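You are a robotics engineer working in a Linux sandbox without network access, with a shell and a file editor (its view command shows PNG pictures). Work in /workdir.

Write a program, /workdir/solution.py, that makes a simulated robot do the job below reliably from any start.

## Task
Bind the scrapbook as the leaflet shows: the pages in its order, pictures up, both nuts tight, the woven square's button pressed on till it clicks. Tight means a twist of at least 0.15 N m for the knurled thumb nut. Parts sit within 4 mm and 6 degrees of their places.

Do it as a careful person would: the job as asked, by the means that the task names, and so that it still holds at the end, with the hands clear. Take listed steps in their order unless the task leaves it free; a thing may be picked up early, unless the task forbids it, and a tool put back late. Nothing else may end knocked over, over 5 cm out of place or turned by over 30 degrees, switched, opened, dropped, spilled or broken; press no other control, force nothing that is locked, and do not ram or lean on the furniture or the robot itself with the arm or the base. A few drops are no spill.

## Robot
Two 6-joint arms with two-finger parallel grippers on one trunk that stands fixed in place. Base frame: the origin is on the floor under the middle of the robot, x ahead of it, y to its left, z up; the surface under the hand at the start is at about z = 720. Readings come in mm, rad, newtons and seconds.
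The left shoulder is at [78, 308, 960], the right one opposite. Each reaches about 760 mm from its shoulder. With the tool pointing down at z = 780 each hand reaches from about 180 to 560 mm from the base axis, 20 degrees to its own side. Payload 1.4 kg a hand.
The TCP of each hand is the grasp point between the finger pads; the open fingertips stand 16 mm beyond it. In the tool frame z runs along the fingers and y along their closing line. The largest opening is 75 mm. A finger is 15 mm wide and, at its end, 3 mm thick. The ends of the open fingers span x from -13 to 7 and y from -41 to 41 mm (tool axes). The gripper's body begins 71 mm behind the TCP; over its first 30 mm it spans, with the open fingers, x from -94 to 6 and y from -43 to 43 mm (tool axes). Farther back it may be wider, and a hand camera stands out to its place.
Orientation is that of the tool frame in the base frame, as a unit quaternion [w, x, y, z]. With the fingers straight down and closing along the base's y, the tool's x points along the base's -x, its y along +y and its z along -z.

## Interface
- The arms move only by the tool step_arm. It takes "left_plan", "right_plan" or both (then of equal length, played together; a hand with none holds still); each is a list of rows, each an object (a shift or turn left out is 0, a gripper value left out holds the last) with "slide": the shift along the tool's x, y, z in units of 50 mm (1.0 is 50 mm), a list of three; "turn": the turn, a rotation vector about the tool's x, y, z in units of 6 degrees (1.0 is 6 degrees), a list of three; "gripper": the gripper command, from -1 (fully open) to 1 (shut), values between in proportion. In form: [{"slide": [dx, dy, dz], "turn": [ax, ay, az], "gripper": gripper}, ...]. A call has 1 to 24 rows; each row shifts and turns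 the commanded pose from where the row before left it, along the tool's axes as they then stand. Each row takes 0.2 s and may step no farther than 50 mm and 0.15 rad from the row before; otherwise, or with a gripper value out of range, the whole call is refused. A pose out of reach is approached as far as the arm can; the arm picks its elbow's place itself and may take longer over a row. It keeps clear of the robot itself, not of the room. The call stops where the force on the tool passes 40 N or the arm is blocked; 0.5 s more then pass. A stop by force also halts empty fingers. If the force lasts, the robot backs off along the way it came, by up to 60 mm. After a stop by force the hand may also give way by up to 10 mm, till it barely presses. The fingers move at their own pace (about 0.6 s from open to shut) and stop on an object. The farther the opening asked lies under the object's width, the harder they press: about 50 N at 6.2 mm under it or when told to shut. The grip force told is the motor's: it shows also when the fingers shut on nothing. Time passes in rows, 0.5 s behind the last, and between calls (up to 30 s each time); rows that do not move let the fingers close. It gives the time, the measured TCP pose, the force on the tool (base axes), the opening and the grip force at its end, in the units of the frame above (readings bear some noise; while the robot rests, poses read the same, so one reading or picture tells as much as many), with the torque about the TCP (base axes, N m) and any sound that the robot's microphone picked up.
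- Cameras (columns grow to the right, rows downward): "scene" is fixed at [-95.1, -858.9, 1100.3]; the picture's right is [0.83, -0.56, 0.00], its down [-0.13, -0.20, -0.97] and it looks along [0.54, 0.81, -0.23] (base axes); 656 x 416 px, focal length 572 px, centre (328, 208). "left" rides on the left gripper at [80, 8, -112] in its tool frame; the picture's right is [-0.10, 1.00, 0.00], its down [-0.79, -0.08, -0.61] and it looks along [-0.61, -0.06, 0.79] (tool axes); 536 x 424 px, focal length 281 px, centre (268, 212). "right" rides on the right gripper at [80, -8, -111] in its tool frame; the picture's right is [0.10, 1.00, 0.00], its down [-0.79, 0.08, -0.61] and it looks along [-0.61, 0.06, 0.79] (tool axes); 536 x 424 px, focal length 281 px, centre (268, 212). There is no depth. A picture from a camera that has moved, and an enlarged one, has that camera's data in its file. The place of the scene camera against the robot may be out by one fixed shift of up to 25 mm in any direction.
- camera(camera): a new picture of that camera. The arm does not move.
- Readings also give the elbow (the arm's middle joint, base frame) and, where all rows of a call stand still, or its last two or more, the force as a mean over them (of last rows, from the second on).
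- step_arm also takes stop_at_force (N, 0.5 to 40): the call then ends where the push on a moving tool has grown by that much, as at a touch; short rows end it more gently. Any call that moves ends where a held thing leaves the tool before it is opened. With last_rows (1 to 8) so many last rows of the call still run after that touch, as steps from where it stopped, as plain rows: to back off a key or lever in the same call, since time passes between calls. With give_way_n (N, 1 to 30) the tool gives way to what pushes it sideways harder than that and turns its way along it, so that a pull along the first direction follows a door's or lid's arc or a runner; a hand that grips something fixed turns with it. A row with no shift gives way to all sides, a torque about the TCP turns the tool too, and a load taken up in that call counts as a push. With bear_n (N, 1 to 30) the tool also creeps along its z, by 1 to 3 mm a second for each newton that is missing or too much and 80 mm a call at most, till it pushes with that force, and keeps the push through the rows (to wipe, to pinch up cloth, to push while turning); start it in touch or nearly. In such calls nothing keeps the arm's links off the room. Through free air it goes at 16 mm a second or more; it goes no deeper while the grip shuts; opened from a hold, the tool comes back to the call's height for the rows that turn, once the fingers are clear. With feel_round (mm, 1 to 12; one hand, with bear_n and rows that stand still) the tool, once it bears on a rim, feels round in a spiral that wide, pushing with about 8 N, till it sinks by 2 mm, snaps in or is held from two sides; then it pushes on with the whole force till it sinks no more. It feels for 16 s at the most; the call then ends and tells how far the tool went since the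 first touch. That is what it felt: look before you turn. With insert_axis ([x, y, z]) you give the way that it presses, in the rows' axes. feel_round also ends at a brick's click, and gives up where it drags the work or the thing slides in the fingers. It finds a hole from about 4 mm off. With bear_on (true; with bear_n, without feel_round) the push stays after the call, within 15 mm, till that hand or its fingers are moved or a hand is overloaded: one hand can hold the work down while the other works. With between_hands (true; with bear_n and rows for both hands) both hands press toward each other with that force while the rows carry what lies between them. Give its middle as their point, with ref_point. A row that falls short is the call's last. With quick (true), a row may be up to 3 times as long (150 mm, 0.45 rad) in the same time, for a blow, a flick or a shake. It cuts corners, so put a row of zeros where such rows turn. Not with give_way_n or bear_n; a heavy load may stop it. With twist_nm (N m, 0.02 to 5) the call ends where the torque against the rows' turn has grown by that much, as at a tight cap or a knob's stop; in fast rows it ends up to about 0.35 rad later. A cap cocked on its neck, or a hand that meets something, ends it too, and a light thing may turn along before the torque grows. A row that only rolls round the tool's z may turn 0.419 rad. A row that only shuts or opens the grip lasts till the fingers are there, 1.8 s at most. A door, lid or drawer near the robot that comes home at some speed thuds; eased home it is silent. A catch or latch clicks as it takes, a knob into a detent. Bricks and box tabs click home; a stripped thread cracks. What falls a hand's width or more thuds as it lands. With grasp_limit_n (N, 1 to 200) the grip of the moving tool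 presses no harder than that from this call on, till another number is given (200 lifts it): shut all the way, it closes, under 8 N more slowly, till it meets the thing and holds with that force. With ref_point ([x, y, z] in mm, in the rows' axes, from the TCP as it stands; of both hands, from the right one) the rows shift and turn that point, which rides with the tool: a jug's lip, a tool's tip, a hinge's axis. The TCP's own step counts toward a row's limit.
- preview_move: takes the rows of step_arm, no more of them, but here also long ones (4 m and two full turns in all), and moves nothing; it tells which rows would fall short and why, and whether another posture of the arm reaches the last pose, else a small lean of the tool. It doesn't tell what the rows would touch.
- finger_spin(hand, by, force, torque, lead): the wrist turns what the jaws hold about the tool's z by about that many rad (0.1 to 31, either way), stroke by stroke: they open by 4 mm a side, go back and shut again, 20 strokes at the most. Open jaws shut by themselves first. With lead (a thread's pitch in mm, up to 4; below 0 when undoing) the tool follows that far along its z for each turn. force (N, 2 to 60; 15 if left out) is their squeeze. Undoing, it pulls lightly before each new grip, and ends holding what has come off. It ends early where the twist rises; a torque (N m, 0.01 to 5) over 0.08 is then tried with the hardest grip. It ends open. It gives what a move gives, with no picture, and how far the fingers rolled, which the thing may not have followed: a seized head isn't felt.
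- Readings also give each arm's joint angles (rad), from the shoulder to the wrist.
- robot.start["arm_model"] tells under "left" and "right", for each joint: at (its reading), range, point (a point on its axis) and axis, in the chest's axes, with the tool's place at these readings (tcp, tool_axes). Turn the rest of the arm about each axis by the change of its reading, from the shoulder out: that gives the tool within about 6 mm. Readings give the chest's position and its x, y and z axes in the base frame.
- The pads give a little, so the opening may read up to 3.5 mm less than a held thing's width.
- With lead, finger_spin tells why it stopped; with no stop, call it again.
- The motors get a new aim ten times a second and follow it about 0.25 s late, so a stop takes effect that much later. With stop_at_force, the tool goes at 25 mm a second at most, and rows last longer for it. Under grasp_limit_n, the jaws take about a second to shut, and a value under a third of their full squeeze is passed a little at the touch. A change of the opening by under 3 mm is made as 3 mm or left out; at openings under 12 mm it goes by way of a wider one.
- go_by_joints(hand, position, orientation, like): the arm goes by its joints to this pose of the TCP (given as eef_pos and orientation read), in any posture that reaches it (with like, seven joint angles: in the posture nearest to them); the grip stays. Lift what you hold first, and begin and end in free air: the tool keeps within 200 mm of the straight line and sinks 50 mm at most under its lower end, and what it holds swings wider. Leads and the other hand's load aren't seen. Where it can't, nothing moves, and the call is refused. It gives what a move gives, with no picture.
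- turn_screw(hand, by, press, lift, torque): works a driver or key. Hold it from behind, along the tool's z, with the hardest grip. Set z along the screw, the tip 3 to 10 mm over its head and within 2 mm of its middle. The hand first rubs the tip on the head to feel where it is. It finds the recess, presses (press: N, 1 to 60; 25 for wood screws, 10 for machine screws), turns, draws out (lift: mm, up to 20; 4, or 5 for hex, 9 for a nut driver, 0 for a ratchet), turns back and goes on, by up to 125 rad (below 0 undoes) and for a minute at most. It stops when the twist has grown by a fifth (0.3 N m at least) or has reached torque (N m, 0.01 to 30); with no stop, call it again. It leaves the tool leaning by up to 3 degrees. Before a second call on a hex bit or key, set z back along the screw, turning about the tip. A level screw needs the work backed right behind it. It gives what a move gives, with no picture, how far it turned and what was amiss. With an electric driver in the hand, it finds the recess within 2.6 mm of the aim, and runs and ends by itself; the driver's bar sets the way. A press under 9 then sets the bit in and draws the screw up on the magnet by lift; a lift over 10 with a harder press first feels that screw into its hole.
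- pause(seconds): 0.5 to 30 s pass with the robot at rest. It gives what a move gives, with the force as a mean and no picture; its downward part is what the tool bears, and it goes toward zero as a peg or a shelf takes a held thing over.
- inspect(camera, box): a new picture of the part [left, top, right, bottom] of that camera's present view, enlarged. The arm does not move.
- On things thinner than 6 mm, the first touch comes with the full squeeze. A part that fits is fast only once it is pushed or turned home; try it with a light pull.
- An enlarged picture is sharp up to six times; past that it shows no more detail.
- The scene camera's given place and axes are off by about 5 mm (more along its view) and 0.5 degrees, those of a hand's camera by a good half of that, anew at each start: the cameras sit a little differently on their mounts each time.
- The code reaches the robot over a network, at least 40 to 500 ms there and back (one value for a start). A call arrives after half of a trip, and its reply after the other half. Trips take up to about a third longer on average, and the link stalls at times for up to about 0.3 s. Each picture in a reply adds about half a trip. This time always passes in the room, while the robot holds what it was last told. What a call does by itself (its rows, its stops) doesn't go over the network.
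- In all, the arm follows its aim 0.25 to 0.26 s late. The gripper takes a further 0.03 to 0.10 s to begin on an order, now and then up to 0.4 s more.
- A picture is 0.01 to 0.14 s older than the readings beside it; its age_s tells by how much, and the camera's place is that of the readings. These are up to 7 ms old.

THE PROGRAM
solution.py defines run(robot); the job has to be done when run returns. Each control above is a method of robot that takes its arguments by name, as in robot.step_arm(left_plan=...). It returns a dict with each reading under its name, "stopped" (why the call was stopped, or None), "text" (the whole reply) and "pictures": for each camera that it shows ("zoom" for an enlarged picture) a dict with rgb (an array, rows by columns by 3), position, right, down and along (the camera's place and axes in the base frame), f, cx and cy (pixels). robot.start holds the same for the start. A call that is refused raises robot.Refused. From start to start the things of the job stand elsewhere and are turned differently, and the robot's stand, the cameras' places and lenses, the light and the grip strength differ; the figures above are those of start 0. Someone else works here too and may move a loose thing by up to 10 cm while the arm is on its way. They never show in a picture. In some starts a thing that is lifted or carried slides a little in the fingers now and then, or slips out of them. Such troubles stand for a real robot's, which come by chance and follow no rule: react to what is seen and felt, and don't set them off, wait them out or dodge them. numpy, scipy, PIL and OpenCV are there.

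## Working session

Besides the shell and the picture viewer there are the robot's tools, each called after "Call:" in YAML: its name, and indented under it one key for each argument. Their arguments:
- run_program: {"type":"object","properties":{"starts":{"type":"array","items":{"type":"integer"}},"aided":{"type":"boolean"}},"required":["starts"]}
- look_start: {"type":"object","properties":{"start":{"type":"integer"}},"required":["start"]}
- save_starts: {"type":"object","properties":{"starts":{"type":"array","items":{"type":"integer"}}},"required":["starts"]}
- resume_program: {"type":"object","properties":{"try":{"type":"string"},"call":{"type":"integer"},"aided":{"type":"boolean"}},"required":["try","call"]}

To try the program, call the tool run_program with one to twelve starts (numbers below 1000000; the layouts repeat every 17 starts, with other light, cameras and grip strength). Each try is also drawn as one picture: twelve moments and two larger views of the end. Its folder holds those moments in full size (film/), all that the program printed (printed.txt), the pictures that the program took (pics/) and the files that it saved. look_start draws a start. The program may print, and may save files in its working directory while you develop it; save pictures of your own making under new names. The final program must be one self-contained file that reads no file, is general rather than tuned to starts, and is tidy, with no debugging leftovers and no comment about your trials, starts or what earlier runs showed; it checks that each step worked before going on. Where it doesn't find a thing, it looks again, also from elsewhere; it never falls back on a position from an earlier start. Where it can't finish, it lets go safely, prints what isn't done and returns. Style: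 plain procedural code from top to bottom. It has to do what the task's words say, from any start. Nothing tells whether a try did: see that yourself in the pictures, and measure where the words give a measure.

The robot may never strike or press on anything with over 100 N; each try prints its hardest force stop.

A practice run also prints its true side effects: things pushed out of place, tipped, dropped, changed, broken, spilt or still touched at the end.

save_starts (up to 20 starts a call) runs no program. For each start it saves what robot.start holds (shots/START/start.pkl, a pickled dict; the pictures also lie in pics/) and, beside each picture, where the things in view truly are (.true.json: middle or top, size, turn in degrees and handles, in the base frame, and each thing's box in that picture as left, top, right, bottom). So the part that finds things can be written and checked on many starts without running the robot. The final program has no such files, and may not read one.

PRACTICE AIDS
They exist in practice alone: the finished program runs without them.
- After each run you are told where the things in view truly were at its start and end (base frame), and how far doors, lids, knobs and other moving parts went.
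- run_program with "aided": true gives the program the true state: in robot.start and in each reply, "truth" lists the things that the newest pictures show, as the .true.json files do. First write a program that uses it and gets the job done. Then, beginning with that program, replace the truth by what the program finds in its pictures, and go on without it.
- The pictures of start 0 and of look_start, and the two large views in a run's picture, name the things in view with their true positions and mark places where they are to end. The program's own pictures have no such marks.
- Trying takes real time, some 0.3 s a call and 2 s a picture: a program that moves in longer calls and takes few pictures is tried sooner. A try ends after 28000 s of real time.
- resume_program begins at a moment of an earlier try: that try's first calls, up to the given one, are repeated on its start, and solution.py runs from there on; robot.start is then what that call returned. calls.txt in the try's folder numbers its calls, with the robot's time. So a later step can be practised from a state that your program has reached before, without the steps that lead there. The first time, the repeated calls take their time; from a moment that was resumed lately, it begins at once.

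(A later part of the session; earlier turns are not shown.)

```bash
cd /workdir && cat src/s8_nuts.py src/s9_top.py src/dev.py src/t_full.py ed.py
```

```text
# ---------------------------------------------------------------- nuts

TIGHT = 0.27  # N m beyond what it takes to turn the free nut; the task asks for 0.15
ROUND_GRIPS = {tilt: shift(-1) @ pinch(tilt, -3.2) for tilt in TILTS}


def on_post(height):
    """The pose of a nut on the post whose turn it is."""
    return on_spine(height) @ shift(*HOLES[world.nuts])


def take_round(kind):
    """Takes a nut or the button off the table, with the hand and the grip that suit its place too."""
    part = find_loose(kind)
    if part is None:
        return False
    place, size, force = (on_post(TIP - 6), 25, 30) if kind == "nut" else (on_peg(3), 24, 200)
    plans = []
    for hand, (tilt, hold) in product(HANDS, ROUND_GRIPS.items()):
        worth, yaw = best_yaw(hand, [part], hold, size + 14)
        if worth > 0:
            plans.append((min(worth + 0.2, best_yaw(hand, [place], hold, size + 10)[0]) - tilt / 100, hand, yaw, tilt))
    if not plans:
        return False
    _, hand, yaw, tilt = max(plans)
    note(kind, "plan", max(plans))
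    return pick_up(hand, kind, part @ turn(z=yaw), ROUND_GRIPS[tilt], size, force)


def turned_to_suit(hand, seat):
    """The seat of the round part in a hand, turned as suits that hand best."""
    return seat @ turn(z=best_yaw(hand, [shift(z=-6) @ seat], inv(world.arms[hand].held), width(hand) + 10)[1])


def place_nut(hand, kind):
    """Sets the held nut on its post, where it catches."""
    seat = turned_to_suit(hand, on_post(TIP + 1))
    if not bring_over(hand, kind, seat):
        return False
    post, share = observe(hand, [rod(None, 4.8, -2, -9, (0, 0))], seat, (0.7, 0.7, 0.01, 0.01, 0.01, 0.01), 2)
    note("post %.2f" % share, gap(seat, post)[:3], heading(seat))
    if not thread_on(hand, kind, shift(*gap(seat, post)[:2]) @ seat if share > 0.3 else seat, 8):
        return False
    let_go(hand, 36, 30)
    put_box(HOLES[world.nuts], on_post(world.stack), (-10, -10, 0), (10, 10, 12))
    return True


def sweep(hand, hold):
    """The yaws between which a hand can turn the nut, the higher one first."""
    good = [suits(hand, on_post(world.stack) @ turn(z=yaw) @ hold, 36) > 0.3 for yaw in YAWS]
    runs = [(first, last) for first in range(len(YAWS)) for last in range(first, min(first + 13, len(YAWS)))
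            if all(good[first:last + 1])]
    first, last = max(runs, key=lambda run: (run[1] - run[0], -abs(YAWS[run[0]] + YAWS[run[1]])), default=(0, 0))
    return YAWS[last], YAWS[first]


def sight_nut(hand, nut):
    """A nut's pose near `nut` as a hand's camera has it, or None."""
    world.correction = np.eye(4)
    for reach in (4, 8):
        pose, share = observe(hand, SHAPES["nut"], nut, (1.5, 1.5, 1.5, 1, 1, 0.01), reach)
        note("  nut %.2f" % share, gap(world.book @ SPINE, pose) * [1, 1, 1, 57, 57, 57])
        if share > 0.5:
            return shift(*pose[:3, 3]) @ turn(z=heading(world.book))
    return None


def swing(hand, nut, hold, yaws, **options):
    """Turns the hand round a nut's axis, through these yaws."""
    path = [joints(hand)]
    for yaw in yaws:
        path.append(solve(hand, nut @ turn(z=yaw) @ hold, path[-1], True))
    return follow(hand, path[1:], **options)


def twist(hand, nut):
    """The torque (N m) against a clockwise turn round the nut's axis, with the joints' friction in it."""
    lever = (tool(hand)[:3, 3] - nut[:3, 3]) / 1000
    return (np.cross(lever, world.reading[hand + "_contact_force"]) + world.reading[hand + "_torque"])[2]


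def tighten(hand, nut, hold, high, low, friction):
    """Turns a seated nut on in small steps till it is tight or the stroke ends, and gives the twist reached."""
    twists, yaw = [0, 0, 0], high
    while yaw > low + 4 and np.mean(twists[-3:]) < TIGHT:
        yaw -= 4 if twists[-1] < TIGHT / 2 else 2
        if not swing(hand, nut, hold, [yaw] * 2, force=(0, 0, -3)):
            break
        twists.append(twist(hand, nut) - friction)
    note("  tighten", yaw - high, "friction %.3f" % friction, np.array(twists[3:]))
    return np.mean(twists[-3:])


def screw_down(hand, kind):
    """Runs the nut down stroke by stroke till the twist rises, then tightens it."""
    plans = [(*sweep(other, hold), other, tilt) for other, (tilt, hold) in product(HANDS, ROUND_GRIPS.items())]
    high, low, hand, tilt = max(plans, key=lambda plan: plan[0] - plan[1] - plan[3] + 4 * (plan[2] == hand))
    note("turning", hand, tilt, high, low)
    hold, nut = ROUND_GRIPS[tilt], on_post(TIP - 5)
    park(OTHER[hand])
    if high - low < 20 or not travel(hand, solve(hand, shift(z=25) @ nut @ turn(z=high) @ hold), 36):
        return False
    take(hand)
    seated, reached, idle = False, 0, [0.07]
    for _ in range(11 * 360 // (high - low)):
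        nut = sight_nut(hand, nut)
        if nut is None:
            break
        glide(hand, nut @ turn(z=high) @ hold, 3, within=1.5)
        if grip(hand, 0, 200 if seated else 25) < 20:
            break
        if seated:
            reached = tighten(hand, nut, hold, high, low, np.median(idle))
            seated = reached > TIGHT / 2
        elif swing(hand, nut, hold, high + (low - high) * eased((high - low) // 6), force=(0, 0, -2.5), twist_nm=0.1):
            idle.append(twist(hand, nut))
            seated = idle[-1] > np.median(idle) + 0.12
            note("stroke twist %.3f" % idle[-1], world.reading[hand + "_contact_force"], gap(nut, tool(hand) @ inv(hold))[:3])
        else:
            seated = True
        if reached >= TIGHT:
            break
        aim_here(hand)
        grip(hand, 36)
        yaw = heading(inv(nut) @ tool(hand) @ inv(hold))
        swing(hand, nut, hold, yaw + (high - yaw) * eased(int(abs(high - yaw) / 6.5) + 1))
    let_go(hand, 36, 30)
    if reached < TIGHT:
        return False
    world.nuts += 1
    print(f"Nut {world.nuts} is tight: {reached:.2f} N m.")
    sight_cover(hand)
    pose, share = observe(hand, SHAPES[kind], shift(*HOLES[world.nuts - 1]) @ on_spine(world.stack), (1, 1, 1.5, 1, 1, 0.01), 4)
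    note("nut end %.2f" % share, gap(world.book @ SPINE, pose) * [1, 1, 1, 57, 57, 57])
    return True


# ---------------------------------------------------------------- woven square and button

def on_peg(height):
    """The pose of a part on the front cover's peg."""
    return world.cover @ PEG @ shift(z=height)


def take_square(kind):
    """Takes the woven square lightly by its edges, off its stand or, where it lies askew, off the cover."""
    poses = np.vstack([grid(world.book @ shift(z=-2), np.arange(-95, -55, 2), np.arange(260, 300, 2), np.arange(-12, 13, 4)),
                       grid(on_peg(0), np.arange(-20, 21, 2), np.arange(-20, 21, 2), np.arange(-44, 45, 4))])
    square = find_lying(kind, poses, ((-75, 280), (0, -15), (-75, 240)), 0.6)
    if square is None:
        return False
    below = 2.5 if square[2, 3] < world.cover[2, 3] - 10 else -0.5
    plans = [(*best_yaw(hand, [level(square), on_peg(6)], pinch(tilt, below), 70, (-90, 0, 90)), hand, tilt)
             for hand, tilt in product(HANDS, TILTS)]
    worth, yaw, hand, tilt = max(plans, key=lambda plan: plan[0] - plan[3] / 500)
    note("square plan", worth, yaw, hand, tilt)
    return pick_up(hand, kind, square, turn(z=yaw) @ pinch(tilt, below), 54, 6)


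def lies_on_peg(hand, kind, height):
    """Whether a hand's camera shows a part in its place on the peg, `height` mm over the cover."""
    for _ in range(2):
        sight_cover(hand)
        pose, share = observe(hand, SHAPES[kind], on_peg(height), (1, 1, 3, 2, 2, 3), 4)
        away = gap(on_peg(height), pose)
        note("on peg", kind, "%.2f" % share, away * [1, 1, 1, 57, 57, 57])
        if share > 0.5:
            return norm(away[:2]) < 3.5 and away[2] < 2.5 and (kind == "button" or abs(np.degrees(away[5])) < 4)
        look(hand, around(SHAPES["square"], on_peg(0)), np.array([-60, 0, 190]))
    return False


def place_square(hand, kind):
    seat = on_peg(PEG_HEIGHT)
    if not bring_over(hand, kind, seat) or not thread_on(hand, kind, seat, 5.5):
        return False
    let_go(hand, 66, 30)
    return lies_on_peg(hand, kind, 0)


def press_home(hand):
    """Presses the held button straight down, harder and harder, till it is heard to snap."""
    start = tool(hand)
    for force in (4, 7, 10, 13):
        here = shift(z=gap(start, tool(hand))[2]) @ start
        follow(hand, [solve(hand, here, joints(hand), True)] * 4, force=(0, 0, -force))
        note("push", force, gap(start, tool(hand)) * [1, 1, 1, 57, 57, 57], world.reading[hand + "_contact_force"])
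        if "snap" in world.sounds:
            return True
    down = list(-tool_at(hand, world.arms[hand].aim)[2, :3])
    for force in (12, 16, 20, 25, 30):
        heed(world.robot.step_arm(**{hand + "_plan": [{}] * 14}, bear_n=force, insert_axis=down))
        note("bear", force, gap(start, tool(hand)) * [1, 1, 1, 57, 57, 57], world.reading[hand + "_contact_force"], world.reading.get("heard"), world.reading["stopped"])
        if "snap" in world.sounds or world.reading["stopped"]:
            break
    aim_here(hand)
    return "snap" in world.sounds


def place_button(hand, kind):
    seat = turned_to_suit(hand, on_peg(PEG_HEIGHT))
    world.sounds = ""
    if not (bring_over(hand, kind, seat) and thread_on(hand, kind, seat, 5, near=1) and press_home(hand)):
        return False
    let_go(hand, 36, 30)
    return True


def button_sits(hand, kind):
    return lies_on_peg(hand, kind, 3) and lies_on_peg(hand, "square", 0)


# ---------------------------------------------------------------- the job

def bind(kind, fetch, place, finish):
    """Fetches a part and brings it to its place, trying again where a step fails; then finishes and checks it."""
    for _ in range(5):
        note("----", kind)
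        if not any(holds(hand) for hand in HANDS) and not fetch(kind):
            continue
        hand = next(hand for hand in HANDS if holds(hand))
        if place(hand, kind):
            return finish is None or finish(hand, kind)
    return False


def run(robot):
    steps = []
    for colour in PAGES:
        steps += [(colour, take_page, place_page, joins_pile), ("spacer", take_spacer, place_flat, joins_pile)]
    steps += [("cover", take_cover, place_flat, joins_pile), *[("nut", take_round, place_nut, screw_down)] * 2,
              ("square", take_square, place_square, None), ("button", take_round, place_button, button_sits)]
    begin(robot)
    try:
        if find_book() and learn_arms():
            find_leaflet_end()
            while steps and bind(*steps[0]):
                steps.pop(0)
    except robot.Refused as refusal:
        print("The robot refused a move:", refusal)
    for hand in HANDS:
        if holds(hand):
            set_down(hand)
    for hand in HANDS:
        park(hand)
    names = [kind + " page" * (kind in PAGES) for kind, *_ in steps]
    print("Not done: " + ", ".join(names) + "." if steps else "The scrapbook is bound.")
# ---- development hooks (not part of the final program)
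import pickle, os, time as _time
np.set_printoptions(precision=2, suppress=True, linewidth=200)
DEV = SimpleNamespace(calls=0, pics=0, keep=True)
_take = take
def take(hand, around=None):
    p = _take(hand, around); DEV.pics += 1; p.n = DEV.pics
    if DEV.keep:
        cv2.imwrite('p%03d.png' % p.n, np.uint8(np.clip(p.rgb, 0, 255))[..., ::-1])
        pickle.dump(dict({k: v for k, v in vars(p).items() if k not in ('rgb', 'open')}, open=np.packbits(p.open > .5), shape=p.open.shape,
                         reading={k: v for k, v in world.reading.items() if k not in ('pictures', 'text', 'arm_model')}, truth=DEV.truth), open('p%03d.pkl' % p.n, 'wb'))
    return p
class Counted:
    def __init__(s, r): s._r = r; s.start = r.start; s.Refused = r.Refused; DEV.truth = r.start.get('truth')
    def __getattr__(s, k):
        f = getattr(s._r, k)
        def g(**kw):
            DEV.calls += 1; o = f(**kw)
            if 'truth' in o and k in ('camera', 'inspect'): DEV.truth = o['truth']
            return o
        return g
_fit = fit
def fit(shape, pose, pictures, spread, reach):
    out = _fit(shape, pose, pictures, spread, reach)
    if DEV.keep and hasattr(pictures[0], 'n'):
        pickle.dump((shape, pose, [p.pose for p in pictures], spread, reach, out), open('f%03d.pkl' % pictures[0].n, 'wb'))
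    return out
_calibrate = calibrate
def calibrate(s):
    world.sightings = s; _calibrate(s)
DEV.log = []
_send = send
def send(hand, aims, opening=None, **options):
    ok = _send(hand, aims, opening, **options); r = world.reading; q = motor_angles(hand)
    if ok: DEV.log.append((hand, world.arms[hand].aim.copy(), q, jacobian(hand, q)[1], r[hand + '_contact_force'], r[hand + '_torque'], r['time']))
    return ok
def checkpoint(name):
    d = {k: v for k, v in vars(world).items() if k != 'robot'}
    pickle.dump((d, world.robot.start, DEV.calls, DEV.pics), open('ck_%s.pkl' % name, 'wb'))
    pickle.dump(DEV.log, open('log.pkl', 'wb'))
    note('checkpoint', name, 'call', DEV.calls)
def restore(robot, path):
    d, start, DEV.calls, DEV.pics = pickle.load(open(path, 'rb'))
    vars(world).update(d); world.robot = Counted(robot); world.robot.start = start
def note(*a):
    with open('notes.txt', 'a') as f: print('%4.0f p%03d' % (world.reading['time'], DEV.pics), *a, file=f)

def resume(robot):
    import glob
    now = robot.start
    best = None
    for line in open('/workdir/cks.txt'):
        path = line.strip()
        d = pickle.load(open(path, 'rb'))[0]['reading']
        cost = abs(d['time'] - now['time']) / 50 + sum(norm(np.subtract(d[h + '_eef_pos'], now[h + '_eef_pos'])) for h in HANDS)
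        if not best or cost < best[0]: best = cost, path
    print('resume', best, now['time'])
    restore(robot, best[1])
    return best[1]
_bind, _run, _find_leaflet_end = bind, run, find_leaflet_end
def bind(kind, *a):
    ok = _bind(kind, *a); DEV.step = getattr(DEV, 'step', 0) + 1
    checkpoint('%02d%s' % (DEV.step, kind))
    return ok
def find_leaflet_end():
    DEV.keep = True; _find_leaflet_end(); checkpoint('00cal')
def run(robot):
    DEV.keep = False
    _run(Counted(robot))
    print('t %.0f' % world.reading['time'], 'calls', DEV.calls)
def sub(f,a,b):
    s=open('/workdir/src/'+f).read(); assert s.count(a)==1,(f,s.count(a),a); open('/workdir/src/'+f,'w').write(s.replace(a,b))
def between(f,a,b,new):
    s=open('/workdir/src/'+f).read(); i=s.index(a); j=s.index(b,i) if b else len(s); open('/workdir/src/'+f,'w').write(s[:i]+new+s[j:])
```

```bash
cd /workdir && cat an19.py; python3 an19.py 032 | cut -c1-220
```

```text
import re,sys,glob,numpy as np
np.set_printoptions(precision=1,suppress=True,linewidth=200)
for f in sorted(glob.glob('runs/%s_start*/notes.txt'%sys.argv[1])):
    print('==',f)
    kind=None; out=[]
    for l in open(f):
        if '----' in l:
            if kind: print(' ',kind,*out)
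            kind=l.split()[-1]; out=[]; first=True; dips=0
        m=re.search(r'seen (\S+) \[(.*?)\] moved \[(.*?)\]',l)
        if m:
            mv=np.array(m[3].split(),float)
            if first or np.linalg.norm(mv)>2.5: out.append(('%s%s'%('' if first else '!',mv)))
            first=False; last=np.array(m[2].split(),float)
        if ' dip ' in l: out.append('d%.1f'%last[2])
        m=re.search(r'laid (\S+) \[(.*?)\]',l)
        if m: out.append('L%s %s'%(m[1],np.array(m[2].split(),float)[:3]))
    print(' ',kind,*out)
== runs/032_start102/notes.txt
  red [ 3.5 -4.3 -0.4] d37.9 d29.7 L0.90 [ 0.2 -0.1  1.8]
  spacer [ 0.2  2.2 -0.1] d32.8 L0.91 [ 0.1 -0.3 -0.9]
  orange [-0.1 -2.9 -0.3] d38.4 d30.9 L0.89 [ 0.3 -0.5  2. ]
  spacer [-0.1  1.1 -2.6] d33.4 L0.81 [-1.1  0.1 -1. ]
  yellow [ 3.1 -4.8  0.1] d37.9 d38.6 d38.6 d37.8 d38.8 d38.6 d31.8 L0.90 [-0.5  0.1  1.9]
  spacer [-1.   1.4 -1.5] d28.3 L0.80 [-0.2 -0.3 -1.4]
  green [ 1.6 -5.7 -1.5] d36.8 d37.3 d37.2 d37.3 d37.2 d37.4 d31.9 L0.85 [-0.7 -0.9  0. ]
  spacer [-2.1 -0.2 -1.6] d37.2 d31.2 L0.77 [ 0.8 -0.3 -1.4]
  purple [ 2.8 -3.6 -0.5] d37.4 d35.4 d32.2 L0.85 [ 1.1 -0.2  0.8]
  spacer [ 0.1  2.2 -1.6] d33.5 L0.88 [-0.6  0.  -1.3]
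  cover [ 0.4 -1.1  0.6] d38.6 d38.8 d39.1 d39.0 d39.3 d38.8 d29.8 L0.83 [ 0.   0.3 -0.1]
  nut [0.6 0.4 0.1] d33.6
  nut [ 1.1  2.7 -0.8] d37.9 d38.0 d37.9 d37.9 d37.9 d37.9 d37.9 d37.8 d37.8 d37.9 d37.8 d38.0 d38.0 d37.9 d32.9
== runs/032_start103/notes.txt
  red [ 0.7  0.3 -2.8] d29.8 L0.89 [0.2 0.6 0.4]
  spacer [-0.9  0.1 -1.2] d28.1 L0.86 [-1.1  0.  -0.8]
  orange [-0.3 -0.4 -1.6] d29.3 L0.90 [0.7 0.2 0.7]
  spacer [ 0.4  2.2 -1. ] d28.8 L0.87 [-0.5 -0.4 -1. ]
  yellow [-0.2 -1.3 -2.9] d30.0 L0.92 [0.2 0.6 0.3]
  spacer [ 0.2  1.8 -0.5] ![2.1 0.2 1.5] d28.5 L0.88 [ 0.2 -0.5 -1.6]
  green [ 0.6 -0.9 -3.6] d37.3 d32.4 L0.84 [-0.  -0.3 -0.3]
  spacer [ 1.1  2.2 -1. ] d26.4 L0.88 [-0.6  0.1 -0.8]
  purple [-0.2  0.1 -2.5] d30.7 L0.87 [0.1 0.6 0.1]
  spacer [ 1.   2.4 -0.9] d28.6 L0.88 [-0.8  1.1  3.6] L0.90 [-1.3  0.1  4.3] L0.91 [-1.2  0.1  4.2] L0.78 [-0.2  0.5  1.7]
  cover [-1.   1.4  0.5] d30.4 L0.83 [-1.  -1.5 -0.1]
  nut [-2.3  1.4 -0.3] d33.4
  nut [2.4 0.7 0.2] d32.9
  square [-0.8  1.1 -0.7] d32.3
  button [-0.5 -0.7 -0.8] d34.2 d33.9
== runs/032_start104/notes.txt
  red [-1.9 -1.6 -2.4] d29.8 L0.91 [-0.   0.6 -0.1]
  spacer [ 0.7 -0.7 -0.4] d28.2 L0.90 [-0.4 -0.9 -1.6]
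  orange [ 1.6 -0.1 -0.2] d30.8 L0.82 [-0.1  0.8  0.1]
  spacer [-0.2  0.2  0.4] d27.1 L0.85 [-1.3 -0.5 -0.7]
  yellow [ 2.5 -0.8 -0.5] d29.3 L0.82 [-0.2  1.2  0. ]
  spacer [-1.7  0.7 -0.7] d37.2 d37.0 d37.1 d37.2 d37.3 d37.3 d37.2 d37.1 d37.1 d37.2 d37.0 d37.0 d37.2 d27.8 L0.86 [-0.5 -0.1 -1.5]
  green [ 2.5 -1.  -1.4] d29.1 L0.88 [-0.2 -0.1  0. ]
  spacer [-0.9  2.   0.7] d29.8 L0.88 [-1.   0.6 -0.8]
  purple [ 1.6 -2.7 -0.6] d26.8 L0.84 [0.  0.5 0. ]
  spacer [ 0.9  0.9 -0.1] d28.0 L0.88 [-0.1 -1.  -1.1]
  cover [ 0.3 -0.1 -1.2] ![-0.9  1.4  2.4] d31.3 ![-0.7  2.3  1.2] L0.80 [-2.   1.4  1.1]
  nut [-0.   0.2 -1.2] ![0.7 1.6 2.3] d33.8
  nut [ 0.  -0.3 -0.7] d32.8
  square [0.1 0.7 1.2] d38.1 d38.2 d38.2 d38.2 d38.1 d38.1 d38.1 d38.2 d37.8 d38.1 d38.3 d38.1 d38.1 d38.1 d38.1 d38.1 d38.4 d38.3 d38.2 d38.2 d38.1 d37.9 d38.0 d38.1 d37.9 d38.2 d38.1 d38.1 d38.2 d38.2 d37.6 d37.7 d37.7
  square [-1.4 -1.1 -0.1] d37.9 d37.8 d37.7 d37.7 d37.7 d37.7 d37.7 d37.7 d37.7 d37.8 d37.6 d37.6 d37.6 d37.7 d37.7 d37.8 d32.1
  button
  button
  button
  button
  button
== runs/032_start105/notes.txt
  red [ 2.7 -0.2 -0.9] d28.8 L0.92 [0.8 1.3 0.4]
  spacer [-0.1  2.2 -0.2] d29.2 L0.88 [-0.8 -0.5 -0.6]
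  orange [ 0.1 -0.9 -0.7] d29.8 L0.85 [0.  0.6 0.6]
  spacer [ 0.1  2.3 -0.8] d38.5 d38.4 d29.4 L0.88 [-1.3  0.2 -0.8]
  yellow [ 1.9 -1.9 -0.3] d36.4 d30.1 L0.92 [-0.5 -1.3  0.6]
  spacer [ 0.4  1.7 -0.1] d38.1 d28.8 L0.76 [-1.2 -0.2 -1.1]
  green [ 2.  -2.9 -0.7] d36.8 d33.8 L0.91 [-0.1 -0.9  0.5]
  spacer [ 1.1  1.5 -0.5] d38.0 d30.9 L0.81 [-0.4 -0.9 -0.2]
  purple [ 2.1 -2.5  0.6] d37.3 d30.5 L0.91 [-0.3 -0.5  1. ]
  spacer [ 0.7  2.3 -1.2] d29.8 L0.81 [-0.  -0.2 -1. ]
  cover [-0.9  0.  -0.4] d30.7 L0.83 [-0.7 -0.6 -0. ]
  nut [ 1.4  1.7 -0.3] d39.1 d33.0
  nut [-0.5  2.1 -0.6] d32.3
  square [ 0.4  1.1 -0.2] d30.1
  button [ 0.9  2.5 -0.1] d35.5
== runs/032_start106/notes.txt
  red [ 3.3 -0.8 -0.5] d27.5 L0.89 [0.  0.9 0. ]
  spacer [-1.2 -0.4 -2.1] ![2.4 1.2 1.4] d38.2 d31.3 L0.86 [-0.9  0.2 -0.6]
  orange [ 3.  -0.6  0.1] d31.6 L0.89 [-0.7  1.2  1. ]
  spacer [ 0.5 -0.1 -1.1] d37.1 d30.3 L0.82 [ 0.1 -0.6 -1.1]
  yellow [ 2.6 -1.1 -0.9] d32.4 L0.90 [-0.   1.5  1.1]
  spacer [-0.4  2.3 -4.1] d34.2 L0.54 [ 2.2 -1.2 -3.5] L0.53 [ 0.4  0.7 -1.8] L0.53 [ 0.5  0.8 -1.9] L0.45 [-0.5  1.9 -0.3] L0.44 [-0.5  1.8 -0.1]
== runs/032_start107/notes.txt
  red [ 3.5 -0.6 -0.1] d27.6 L0.91 [0.7 0.4 0.1]
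  spacer [-0.3  0.4  0. ] d31.4 L0.82 [-0.5 -1.2 -0.8]
  orange [ 2.3 -1.6 -0.9] d25.7 L0.87 [-0.3 -0.7  0.5]
  spacer [-0.3  2.5 -1.6] d37.6 d31.6 L0.87 [ 0.5 -0.4 -0.9]
  yellow [ 3.5 -2.4 -0.3] d23.9 L0.91 [-1.  -0.8  0.1]
  spacer [-0.9  2.9 -0.2] d28.4 L0.73 [-1.  -0.2 -0.8]
  green [ 4.  -1.8 -1.4] d35.7 d24.9 L0.79 [ 0.1 -1.3  0.9]
  spacer [ 0.3  1.5 -0.6] d28.8 L0.84 [-1.   0.  -1.2]
  purple [ 4.5 -2.9  0.9] d36.9 d37.9 d36.5 d37.2 d31.0 L0.91 [ 0.7 -0.8  0.5]
  spacer [-0.1  1.5 -1.9] d31.2 L0.74 [-1.7  1.   3.9] L0.80 [-1.1  0.9  4.6] L0.79 [-2.2 -0.4  1.3]
  cover [-0.  -0.7  0.3] d30.2 L0.80 [-1.  -0.2  0.3]
  nut [ 1.9 -2.1 -0.2] d38.5 d33.0
  nut [-1.5  0.3  1. ] ![1.1 3.3 0.9] d39.5 d39.4 d39.3 d37.2 ![ 2.1 -0.3  5.1] ![0.7 0.7 2.4] d40.0 d40.2 d40.2 d40.8 d40.5 d41.1 d41.2 d40.9 ![-1.1  0.6 -2.8] ![ 0.8  5.3 -0.4] ![-1.4 -4.1 -3.9] ![0.4 3.4 0.9] ![2.2 0.
  nut [ 0.9 -0.3  2.7] ![ 1.2 -0.8  2.5] ![ 0.4 -1.5  2.5] ![ 1.9 -0.3  2.3] ![ 2.1 -0.4  6.4] ![-1.3  7.5 -1.6] ![ 0.7  3.3 -0.3] ![-0.7  4.2 -0.9] ![-0.2  2.5 -3.9] ![-1.3  4.5 -1.8] ![ 0.2  2.3 -4.6] ![-3.2 -3.2 -4.4]
  nut [ 0.1 -2.2  2.6] ![ 0.  -2.7 -0.1] ![ 0.   4.  -0.1] d44.7 ![ 0.2 -2.  -3. ] d47.8 ![ 0.1 -1.6 -2.4] d48.6 d47.2 d47.9 ![-0.   2.3  3.3] d48.7 d48.5 ![ 0.1  1.5 -2.1] d48.4 ![ 0.2  2.7 -4.2] d44.6 ![ 0.3 -2.9  6.4]
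  nut [ 0.3  0.5 -7.5] d45.1 d46.4 d46.0 ![-1.1  3.2  0.5] d46.4 d44.1 d44.6 d45.0 d43.9 d44.8 ![-1.1  3.   3.7] d48.4 ![-0.4  0.8  2.6] ![-2.7  5.9 12.6] ![-0.1  0.3 -9. ] ![ 1.1 -2.5 -0. ] d40.5 d40.4 d40.1 d40.2 d40.4
  nut [-0.  -2.4 -3.6] ![-0.1 -2.6 -0.1] ![ 0.1  3.  -0.4] d40.2 ![-0.1 -3.6  0.1] d43.1 d41.1 ![-0.2 -4.2 -2.7] d31.3
== runs/032_start108/notes.txt
  red [ 4.1 -2.5 -2.2] ![-1.5  2.4  0.1] d24.6 L0.90 [ 0.4  1.1 -0.1]
  spacer [-1.7 -1.4 -0.5] d28.9 L0.88 [-0.8 -1.  -0.8]
  orange [ 3.3 -2.6 -2.1] d29.2 L0.82 [0.4 0.8 0.3]
  spacer [-1.2 -1.  -0.6] d28.7 L0.89 [-0.1 -0.3 -0.9]
  yellow [ 3.3 -4.2 -1. ] d37.0 d22.5 L0.79 [-0.4 -1.5 -1.1]
  spacer [-2.2  1.8 -0.2] d38.4 d37.7 d37.6 d37.9 d37.2 d37.4 d27.6 L0.89 [ 0.1  0.7 -1.3]
  green [ 4.7 -2.9 -2.2] d32.1 L0.85 [0.1 0.4 0.7]
  spacer [ 0.6 -1.1  1.2] d37.9 d30.1 L0.88 [-0.3 -0.7 -1.1]
  purple [ 1.6 -4.5 -0.4] d37.0 d37.0 d37.0 d37.0 d36.9 d36.9 d36.3 d26.2 L0.83 [-0.5 -1.5 -0.5]
  spacer [2.6 1.  1.6] d30.2 L0.92 [-0.6 -0.1  0.1]
  cover [-0.6 -0.1  0.3] d40.4 d30.4 L0.83 [-0.7  1.  -0.4]
  nut [ 0.5 -1.1  2.1] d33.7
  nut [ 1.3 -0.9 -1.1] d32.4
  square [-0.4 -0.8 -0. ] ![0.9 2.1 1. ] d37.5 d38.0 d37.9 d35.9 d36.1 d37.5 d37.9 d37.5 d37.5 d33.2
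  button [ 1.1 -0.1  0.8] d32.1
== runs/032_start112/notes.txt
  red [ 3.3 -2.1  0.9] d29.4 L0.91 [-0.2  1.   0.5]
  spacer [-1.1  0.7  0.2] d37.0 d36.9 d37.5 d37.4 d32.4 L0.82 [-0.9 -0.5 -1.1]
  orange [ 1.8 -1.   0.5] d30.2 L0.87 [0.5 1.2 0.4]
  spacer [ 0.6  1.7 -0.8] d30.9 L0.81 [-0.6 -0.3 -0.8]
  yellow [ 3.  -1.2 -0.3] d28.2 L0.91 [0.1 1.1 0.4]
  spacer [-0.2  1.  -0.3] d36.9 d37.0 d37.7 d37.1 d38.0 d38.0 d37.9 d37.9 d37.6 d37.5 d37.8 d37.5 d37.8 d37.6 d37.3 d38.1 d38.1 d37.9 d37.4 d30.6 L0.71 [ 1.1 -0.4 -1.6]
  green [ 3.7 -1.4 -1. ] d30.3 L0.89 [ 0.1  0.9 -0.6]
  spacer [-0.6  1.4 -2.2] d25.3 L0.86 [-0.3 -0.8 -1.9]
  purple [ 3.1 -2.3  0.4] d31.0 L0.89 [0.5 1.9 0.7]
  spacer [-0.8  0.9 -2.5] d26.4 L0.82 [-0.1 -0.1 -1.9]
  cover [ 0.3 -0.3  0.9] d30.0 L0.67 [-0.9  0.6 -0.1]
  nut [ 1.  -0.7  1.1] d33.5
  nut
  nut [-1.2  0.4 -0.9] d37.8 d32.7
== runs/032_start113/notes.txt
  red [ 5.7 -2.7  0.8] d28.9 L0.81 [ 1.   0.1 -1.1]
  spacer [-1.   0.9 -1.1] d30.5 L0.88 [-1.4 -0.2 -0.8]
  orange [ 5.  -1.7  0.4] d29.6 L0.89 [-0.2  0.2 -0.1]
  spacer [ 2.9 -0.6  1.7] d29.5 L0.85 [-0.9 -0.6 -1. ]
  yellow [ 6.8 -2.9 -0.1] d36.6 d30.6 L0.70 [-0.   0.5 -0.4]
  spacer [ 0.3  0.9 -2.3] d35.7 d35.3 d35.9 d32.6 L0.87 [-0.7 -0.3 -2.3]
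  green [ 6.  -3.2 -1.5] d25.6 L0.82 [-0.3  0.4 -0.4]
  spacer [-2.1  3.  -0.3] d30.4 L0.88 [-0.8  0.3 -1. ]
  purple [ 5.9 -2.7  1.5] d31.0 L0.89 [-0.5  0.3  0. ]
  spacer [-0.   2.3  0.5] d31.1 L0.91 [ 0.3  0.  -0.1]
  cover [ 0.9 -2.   0. ] d30.8 L0.80 [-0.5 -0.1 -0.2]
  nut [ 1.  -0.8  0.5] d39.4 d33.6
  nut [-0.9 -0.5  0.6] d38.8 d37.6 d38.8 d38.5 d38.2 d38.5 d38.8 d38.9 d38.9 d39.0 d39.0 d33.4
  square [-0.6 -0.5 -0.7] d37.6 d37.6 d37.6 d37.6 d37.7 d37.8 d37.7 d37.7 d36.0 d37.6 d37.6 d37.6 d37.6 d37.6 d38.0 ![-1.4  0.2 -2.4] d37.7 d37.8 d36.0 d36.1 d37.5 d37.7 d37.7 d36.8 d37.8 d37.6 d37.7 d37.8 d37.5 d37.7 d3
  button [-0.6 -0.4 -1.3] d32.0
== runs/032_start116/notes.txt
  red [ 6.3 -4.6 -0.3] d38.5 d36.3 d30.6 L0.89 [ 0.1 -0.6  0.9]
  spacer [-8.5 -0.4  1.4] ![-3.6 -1.5  0.5] ![ 5.2 -0.4 -1.4] d38.7 ![ 6.1  2.  -2.6] d37.8 d33.5 L0.84 [-1.4 -0.6 -1. ]
  orange [ 4.9 -1.4  1.3] d29.4 L0.89 [-0.2  1.1  0.2]
  spacer [ 0.2  1.4 -1.4] d37.7 d31.0 L0.90 [-0.9  0.7 -0.3]
  yellow [ 4.8 -0.5 -0.7] d32.5 L0.86 [0.7 1.4 0.3]
  spacer [ 2.6 -0.4 -0.1] d28.6 L0.86 [-1.2 -0.1 -1.1]
  green [ 6.9 -3.3 -1.1] d37.0 d36.9 d36.4 d35.7 d37.3 d25.9 L0.89 [-0.2 -0.1  0.3]
  spacer [-0.7  1.  -2.6] d32.7 L0.89 [-0.7  0.3 -0.7]
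  purple [ 5.4 -3.7  1.5] d37.9 d36.7 d31.0 L0.88 [-0.1 -0.   1.4]
  spacer [ 1.1  2.  -1.9] d36.4 d36.3 d36.7 d29.4 L0.85 [-0.4 -0.1 -1.5]
  cover [ 1.7 -4.1  1.9] d39.1 d39.0 d38.7 d37.9 d38.7 d39.0 d30.9 L0.83 [-0.5 -0.2  2.4] L0.84 [-1.2 -0.6  3.4] L0.82 [-0.9  0.   3. ] L0.78 [-0.9  1.7 -0.9]
  nut [0.8 0.5 0.5] d33.8
  nut [-0.6  0.5 -1.7] ![0.8 0.4 2.5] d33.1
  square [ 1.8 -0.3  0.6] d38.2 d38.2 d36.5 d36.9 d38.2 d36.2 d38.1 d36.1 d36.8 d36.2 d36.9 d38.0 d38.2 d38.4 d38.1 d38.3 d38.1 d38.1 d38.1 d38.1 d38.0 d36.9 d37.8 d37.2 d37.9 d38.5 d38.3 d38.0 d38.9 d38.9 d39.8 d39.0 d4
  square [-0.2 -0.7  0.5] d38.0 d38.1 d38.1 d36.1 d38.1 d30.4
  button [ 0.4 -0.   0.4] d31.4
== runs/032_start117/notes.txt
  red [ 0.9 -0.   0.4] d28.9 L0.89 [0.  1.1 0.1]
  spacer [-0.8  1.6 -2. ] d29.3 L0.86 [-1.2 -0.4 -0.9]
  orange [ 0.3  0.5 -0.2] d30.0 L0.89 [-0.7  0.7 -0.6]
  spacer [ 0.1  0.8 -0.2] d37.7 d29.8 L0.85 [-0.5 -0.5 -0.6]
  yellow [3.2 0.1 1.1] d30.5 L0.86 [0.4 1.1 0.1]
  spacer [ 0.9  1.4 -0.8] d30.6 L0.88 [-0.4  0.3 -0.2]
  green [ 1.2 -5.1 -1.1] d36.6 d35.5 d28.7 L0.91 [-1.4 -0.3  0.1]
  spacer [ 1.1  2.5 -1.5] d37.6 d37.6 d37.4 d37.4 d37.6 d37.5 d37.5 d37.5 d37.6 d37.7 d37.6 d37.5 d37.4 d34.5 L0.88 [ 0.1  0.5 -0.9]
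  purple [ 3.  -2.6  0.6] d24.3 L0.91 [-0.2 -0.9  0.1]
  spacer [ 0.9  1.6 -2.4] d30.4 L0.93 [-0.5  0.7 -1.2]
  cover [ 1.7 -2.2  0.3] d37.8 d38.0 d38.5 d32.1 L0.82 [-1.2  0.4 -0.1]
  nut [1.2 2.8 0.2] d33.0
  nut [-0.8  1.5 -1.1] d37.5 d32.4
  square [-0.3  1.  -0.4] d37.6 d37.9 d38.1 d38.2 d33.0
  button [-0.   1.2 -1. ] d33.9
== runs/032_start118/notes.txt
  red [ 3.1 -9.7 -2.1] d37.8 d37.5
  red
  red
  red
  red
```

```bash
cd /workdir && cat off.py v1.py x12.py chk.py; ls; nproc; df -h . | tail -1
```

```text
import sys,pickle,numpy as np
from types import SimpleNamespace
def load(files,start=13):
    g={}
    exec(''.join(open('/workdir/src/'+f).read() for f in files),g)
    st=pickle.load(open('/workdir/shots/%d/start.pkl'%start,'rb'))
    w=g['world']; w.robot=SimpleNamespace(start=st,go_by_joints=lambda **k:st,Refused=KeyError); w.reading=st; w.arms={h:g['make_arm'](h) for h in g['HANDS']}
    np.set_printoptions(precision=2,suppress=True,linewidth=200)
    return g
import cv2
def pic(folder,n):
    d=pickle.load(open('%s/p%03d.pkl'%(folder,n),'rb')); p=SimpleNamespace(**d)
    p.rgb=np.float32(cv2.imread('%s/p%03d.png'%(folder,n))[...,::-1]); p.open=np.float32(np.unpackbits(d['open'])[:d['shape'][0]*d['shape'][1]].reshape(d['shape'])); return p
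def lib(start=13):
    import glob,os
    return load([os.path.basename(f) for f in sorted(glob.glob('/workdir/src/s[0-9]_*.py'))],start)
def state(g,folder,name='cal'):
    d,start,_,_=pickle.load(open('%s/ck_%s.pkl'%(folder,name),'rb')); vars(g['world']).update(d); g['world'].robot=SimpleNamespace(start=start); return g['world']
def overlay(g,p,shape,pose,reach=1.0,im=None):
    im=np.uint8(np.clip(p.rgb,0,255))[...,::-1].copy() if im is None else im
    for part in shape:
        P,A,F,C=g['trace'](part,pose,p,reach)
        for u,v,c in zip(g['project'](p,P),g['project'](p,P+A*F[:,None]),C):
            cv2.circle(im,tuple(np.int32((u-.5)*16).tolist()),12,(255,255,255),-1,cv2.LINE_AA,4)
            if c>.3: cv2.circle(im,tuple(np.int32((v-.5)*16).tolist()),12,(0,0,255),-1,cv2.LINE_AA,4)
    return im
def rect(g,p,pose,xr,yr,res=0.2):
    xs=np.arange(xr[0],xr[1],res)+res/2; ys=np.arange(yr[1],yr[0],-res)-res/2
    X,Y=np.meshgrid(xs,ys); P=g['placed'](pose,np.stack([X,Y,0*X],-1)); uv=g['project'](p,P)
    return g['pixels_at'](p.rgb,uv),g['pixels_at'](p.open,uv)
def ruled(im,xr,yr,res=0.2,stepmm=10):
    im=np.uint8(np.clip(im,0,255))[...,::-1].copy()
    for x in range(int(np.ceil(xr[0]/stepmm))*stepmm,int(xr[1]),stepmm):
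        u=int(round((x-xr[0])/res)); cv2.line(im,(u,0),(u,8),(255,255,255),1); cv2.putText(im,str(x),(u-8,20),0,.35,(255,255,255),1)
        for y in range(int(np.ceil(yr[0]/stepmm))*stepmm,int(yr[1]),stepmm):
            v=int(round((yr[1]-y)/res)); cv2.circle(im,(u,v),1,(255,255,255),-1)
    for y in range(int(np.ceil(yr[0]/stepmm))*stepmm,int(yr[1]),stepmm):
        v=int(round((yr[1]-y)/res)); cv2.putText(im,str(y),(2,v+4),0,.35,(255,255,255),1)
    return im
def recal(g,f):
    """old dataset -> new calibration"""
    w=state(g,f); old=w.book; S=[]; w.reading=w.robot.start
    for h in g['HANDS']:
        a=w.arms[h]; a.base=np.eye(4); a.offsets=a.errors[:6]; a.give=a.errors[6:9]; a.lens=g['step'](a.errors[9:])
    import glob
    P=[pic(f,n+1) for n in range(len(glob.glob(f+'/p*.pkl')))]
    for p in P[:-16]:
        if p.f<400: continue
        p.pose=g['true_camera'](p.hand,p.read); B,sh=g['fit']([g['BACK_COVER']],old,[p],(5,5,5,2,2,2),4); B,sh=g['fit'](g['BOOK'],B,[p],(15,15,15,4,4,4),2.5)
        if sh>.5: S.append((p.hand,p.read,np.linalg.inv(p.pose)@B))
    w.errors=np.zeros(42); g['calibrate'](S)
    for p in P: p.pose=g['true_camera'](p.hand,p.read)
    print(f,len(S),w.book[:3,3],g['heading'](w.book),np.sqrt((w.misses**2).mean(0)))
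    return w,P
def show(ims,cols,out='/tmp/m.png',size=(536,424)):
    ims=[cv2.resize(i if i.dtype==np.uint8 else np.uint8(np.clip(i,0,255))[...,::-1],size) for i in ims]
    while len(ims)%cols: ims.append(0*ims[0])
    cv2.imwrite(out,np.vstack([np.hstack(ims[i:i+cols]) for i in range(0,len(ims),cols)]))
def bundle(g,model,v,S,P,its=4,reach=1.2,spread=(8,8,8,3,3,3)):
    """fit dimensions v of model(v) to pictures S with poses P"""
    v=np.array(v,float); outline=g['outline']
    for it in range(its):
        sh=model(v); A=[];b=[]; alt=[model(v+1e-3*np.eye(len(v))[j]) for j in range(len(v))]; shares=[]
        for i,p in enumerate(S):
            P[i],share=g['fit'](sh,P[i],[p],spread,reach); shares.append(share); rows=[];F=[];C=[]
            for k,part in enumerate(sh):
                pts,ac=outline(part,P[i],p.pose[:3,3]); t=g['trace'](part,P[i],p,reach)
                if not len(t[0]): continue
                idx=[np.abs(pts-q).sum(1).argmin() for q in t[0]]
                d=[((outline(m[k],P[i],p.pose[:3,3])[0]-pts)*ac).sum(1)[idx]/1e-3 if len(m[k].points)==len(pts) else np.zeros(len(idx)) for m in alt]
                rows.append(np.c_[np.array(d).T,t[1],np.cross(t[0]-P[i][:3,3],t[1])]);F.append(t[2]);C.append(t[3])
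            R=np.vstack(rows);F=np.concatenate(F);C=np.concatenate(C); w=np.sqrt(C/(1+(F/(reach/2))**2)**2)
            R=R*w[:,None];F=F*w; Q,_=np.linalg.qr(R[:,-6:]); A.append(R[:,:-6]-Q@(Q.T@R[:,:-6])); b.append(F-Q@(Q.T@F))
        A=np.vstack(A);b=np.concatenate(b); v=v+np.linalg.solve(A.T@A+.3*np.eye(len(v)),A.T@b)
    print(v,'rms %.3f share %.2f'%(b.std(),np.mean(shares))); return v
import sys
from off import *
g=lib(0); f=sys.argv[1]; ims=[]
for n in map(int,sys.argv[2:]):
    p=pic(f,n)
    try:
        shape,pose,poses,spread,reach,out=pickle.load(open('%s/f%03d.pkl'%(f,n),'rb')); p.pose=poses[0]
        im=overlay(g,p,shape,out[0])
    except FileNotFoundError: im=np.uint8(np.clip(p.rgb,0,255))[...,::-1].copy()
    cv2.putText(im,str(n),(5,15),0,.5,(0,255,255),1); ims.append(im)
show(ims,min(3,len(ims)) if len(ims)!=4 else 2)
from x10 import *
ENDS={0:249,14:170,2:187,10:235,1:250,6:180}
for s,(B,n1,n2,b) in L.items():
    if len(sys.argv)>1 and str(s) not in sys.argv[1:]: continue
    w.boxes={}; put_box("table", np.eye(4), (150, -900, 600), (1000, 900, TABLE)); put_box("loose things", np.eye(4), (150, -900, 600), (1000, 900, TABLE + 20)); put_box("platform", np.eye(4), (-60, -400, 780), (182, 400, 862))
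    w.leaflet_end=ENDS.get(s,250); w.book=shift(*B,738); note_furniture(); w.boxes.pop('pages'); put_box('book',w.book,(-48,-80,0),(48,67,28)); w.stack=28; w.cover=on_spine(25)
    out=[]; g['note']=lambda *a: out.append('%.2f %s %d t%d'%a[2])
    g['pick_up']=lambda *a:True
    t=time.time()
    for w.nuts in (0,1):
        for n in (n1,n2):
            g['find_loose']=lambda k:shift(*n,720)
            if not take_round('nut'): out.append('none')
        put_box(HOLES[w.nuts], on_post(w.stack), (-10, -10, 0), (10, 10, 12))
        plans = [(*sweep(other, hold), other, tilt) for other, (tilt, hold) in product(HANDS, ROUND_GRIPS.items())]
        out.append('[%d %d %s t%d]'%max(plans, key=lambda plan: plan[0] - plan[1] - plan[3]))
    g['find_loose']=lambda k:shift(*b,720); take_round('button')
    print(s,' | '.join(out),'%.0fs'%(time.time()-t),flush=True)
import ast,sys,builtins
src=open(sys.argv[1] if len(sys.argv)>1 else 'solution.py').read(); t=ast.parse(src)
defined=set(dir(builtins)); used={}
for n in ast.walk(t):
    if isinstance(n,(ast.FunctionDef,ast.ClassDef)): defined.add(n.name)
    elif isinstance(n,ast.arg): defined.add(n.arg)
    elif isinstance(n,ast.alias): defined.add((n.asname or n.name).split('.')[0])
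    elif isinstance(n,ast.ExceptHandler) and n.name: defined.add(n.name)
    elif isinstance(n,ast.Name):
        if isinstance(n.ctx,ast.Load): used[n.id]=used.get(n.id,0)+1
        else: defined.add(n.id)
print('undefined',set(used)-defined)
top=[n.name for n in t.body if isinstance(n,ast.FunctionDef)]+[x.id for n in t.body if isinstance(n,ast.Assign) for x in n.targets if isinstance(x,ast.Name)]
print('unused',[x for x in top if x not in used])
__pycache__
an1.py
an10.py
an11.py
an12.py
an13.py
an14.py
an15.py
an16.py
an17.py
an18.py
an19.py
an2.py
an20.py
an21.py
an22.py
an23.py
an24.py
an25.py
an26.py
an27.py
an3.py
an4.py
an5.py
an6.py
an7.py
an8.py
an9.py
base.py
chk.py
cks.txt
dips.py
ed.py
kin.py
mk.sh
mont.py
obs1.pkl
off.py
pics
plot.py
runs
search1.py
search2.py
search3.py
shots
solution.py
src
src_bak_0131
src_bak_0350
start0
t1.py
t2.py
v1.py
v2.py
x1.py
x10.py
x11.py
x12.py
x13.py
x14.py
x15.py
x16.py
x17.py
x2.py
x3.py
x4.py
x5.py
x6.py
x7.py
x8.py
x9.py
2
/dev/vda        252G  7.0G   75G   9% /
```

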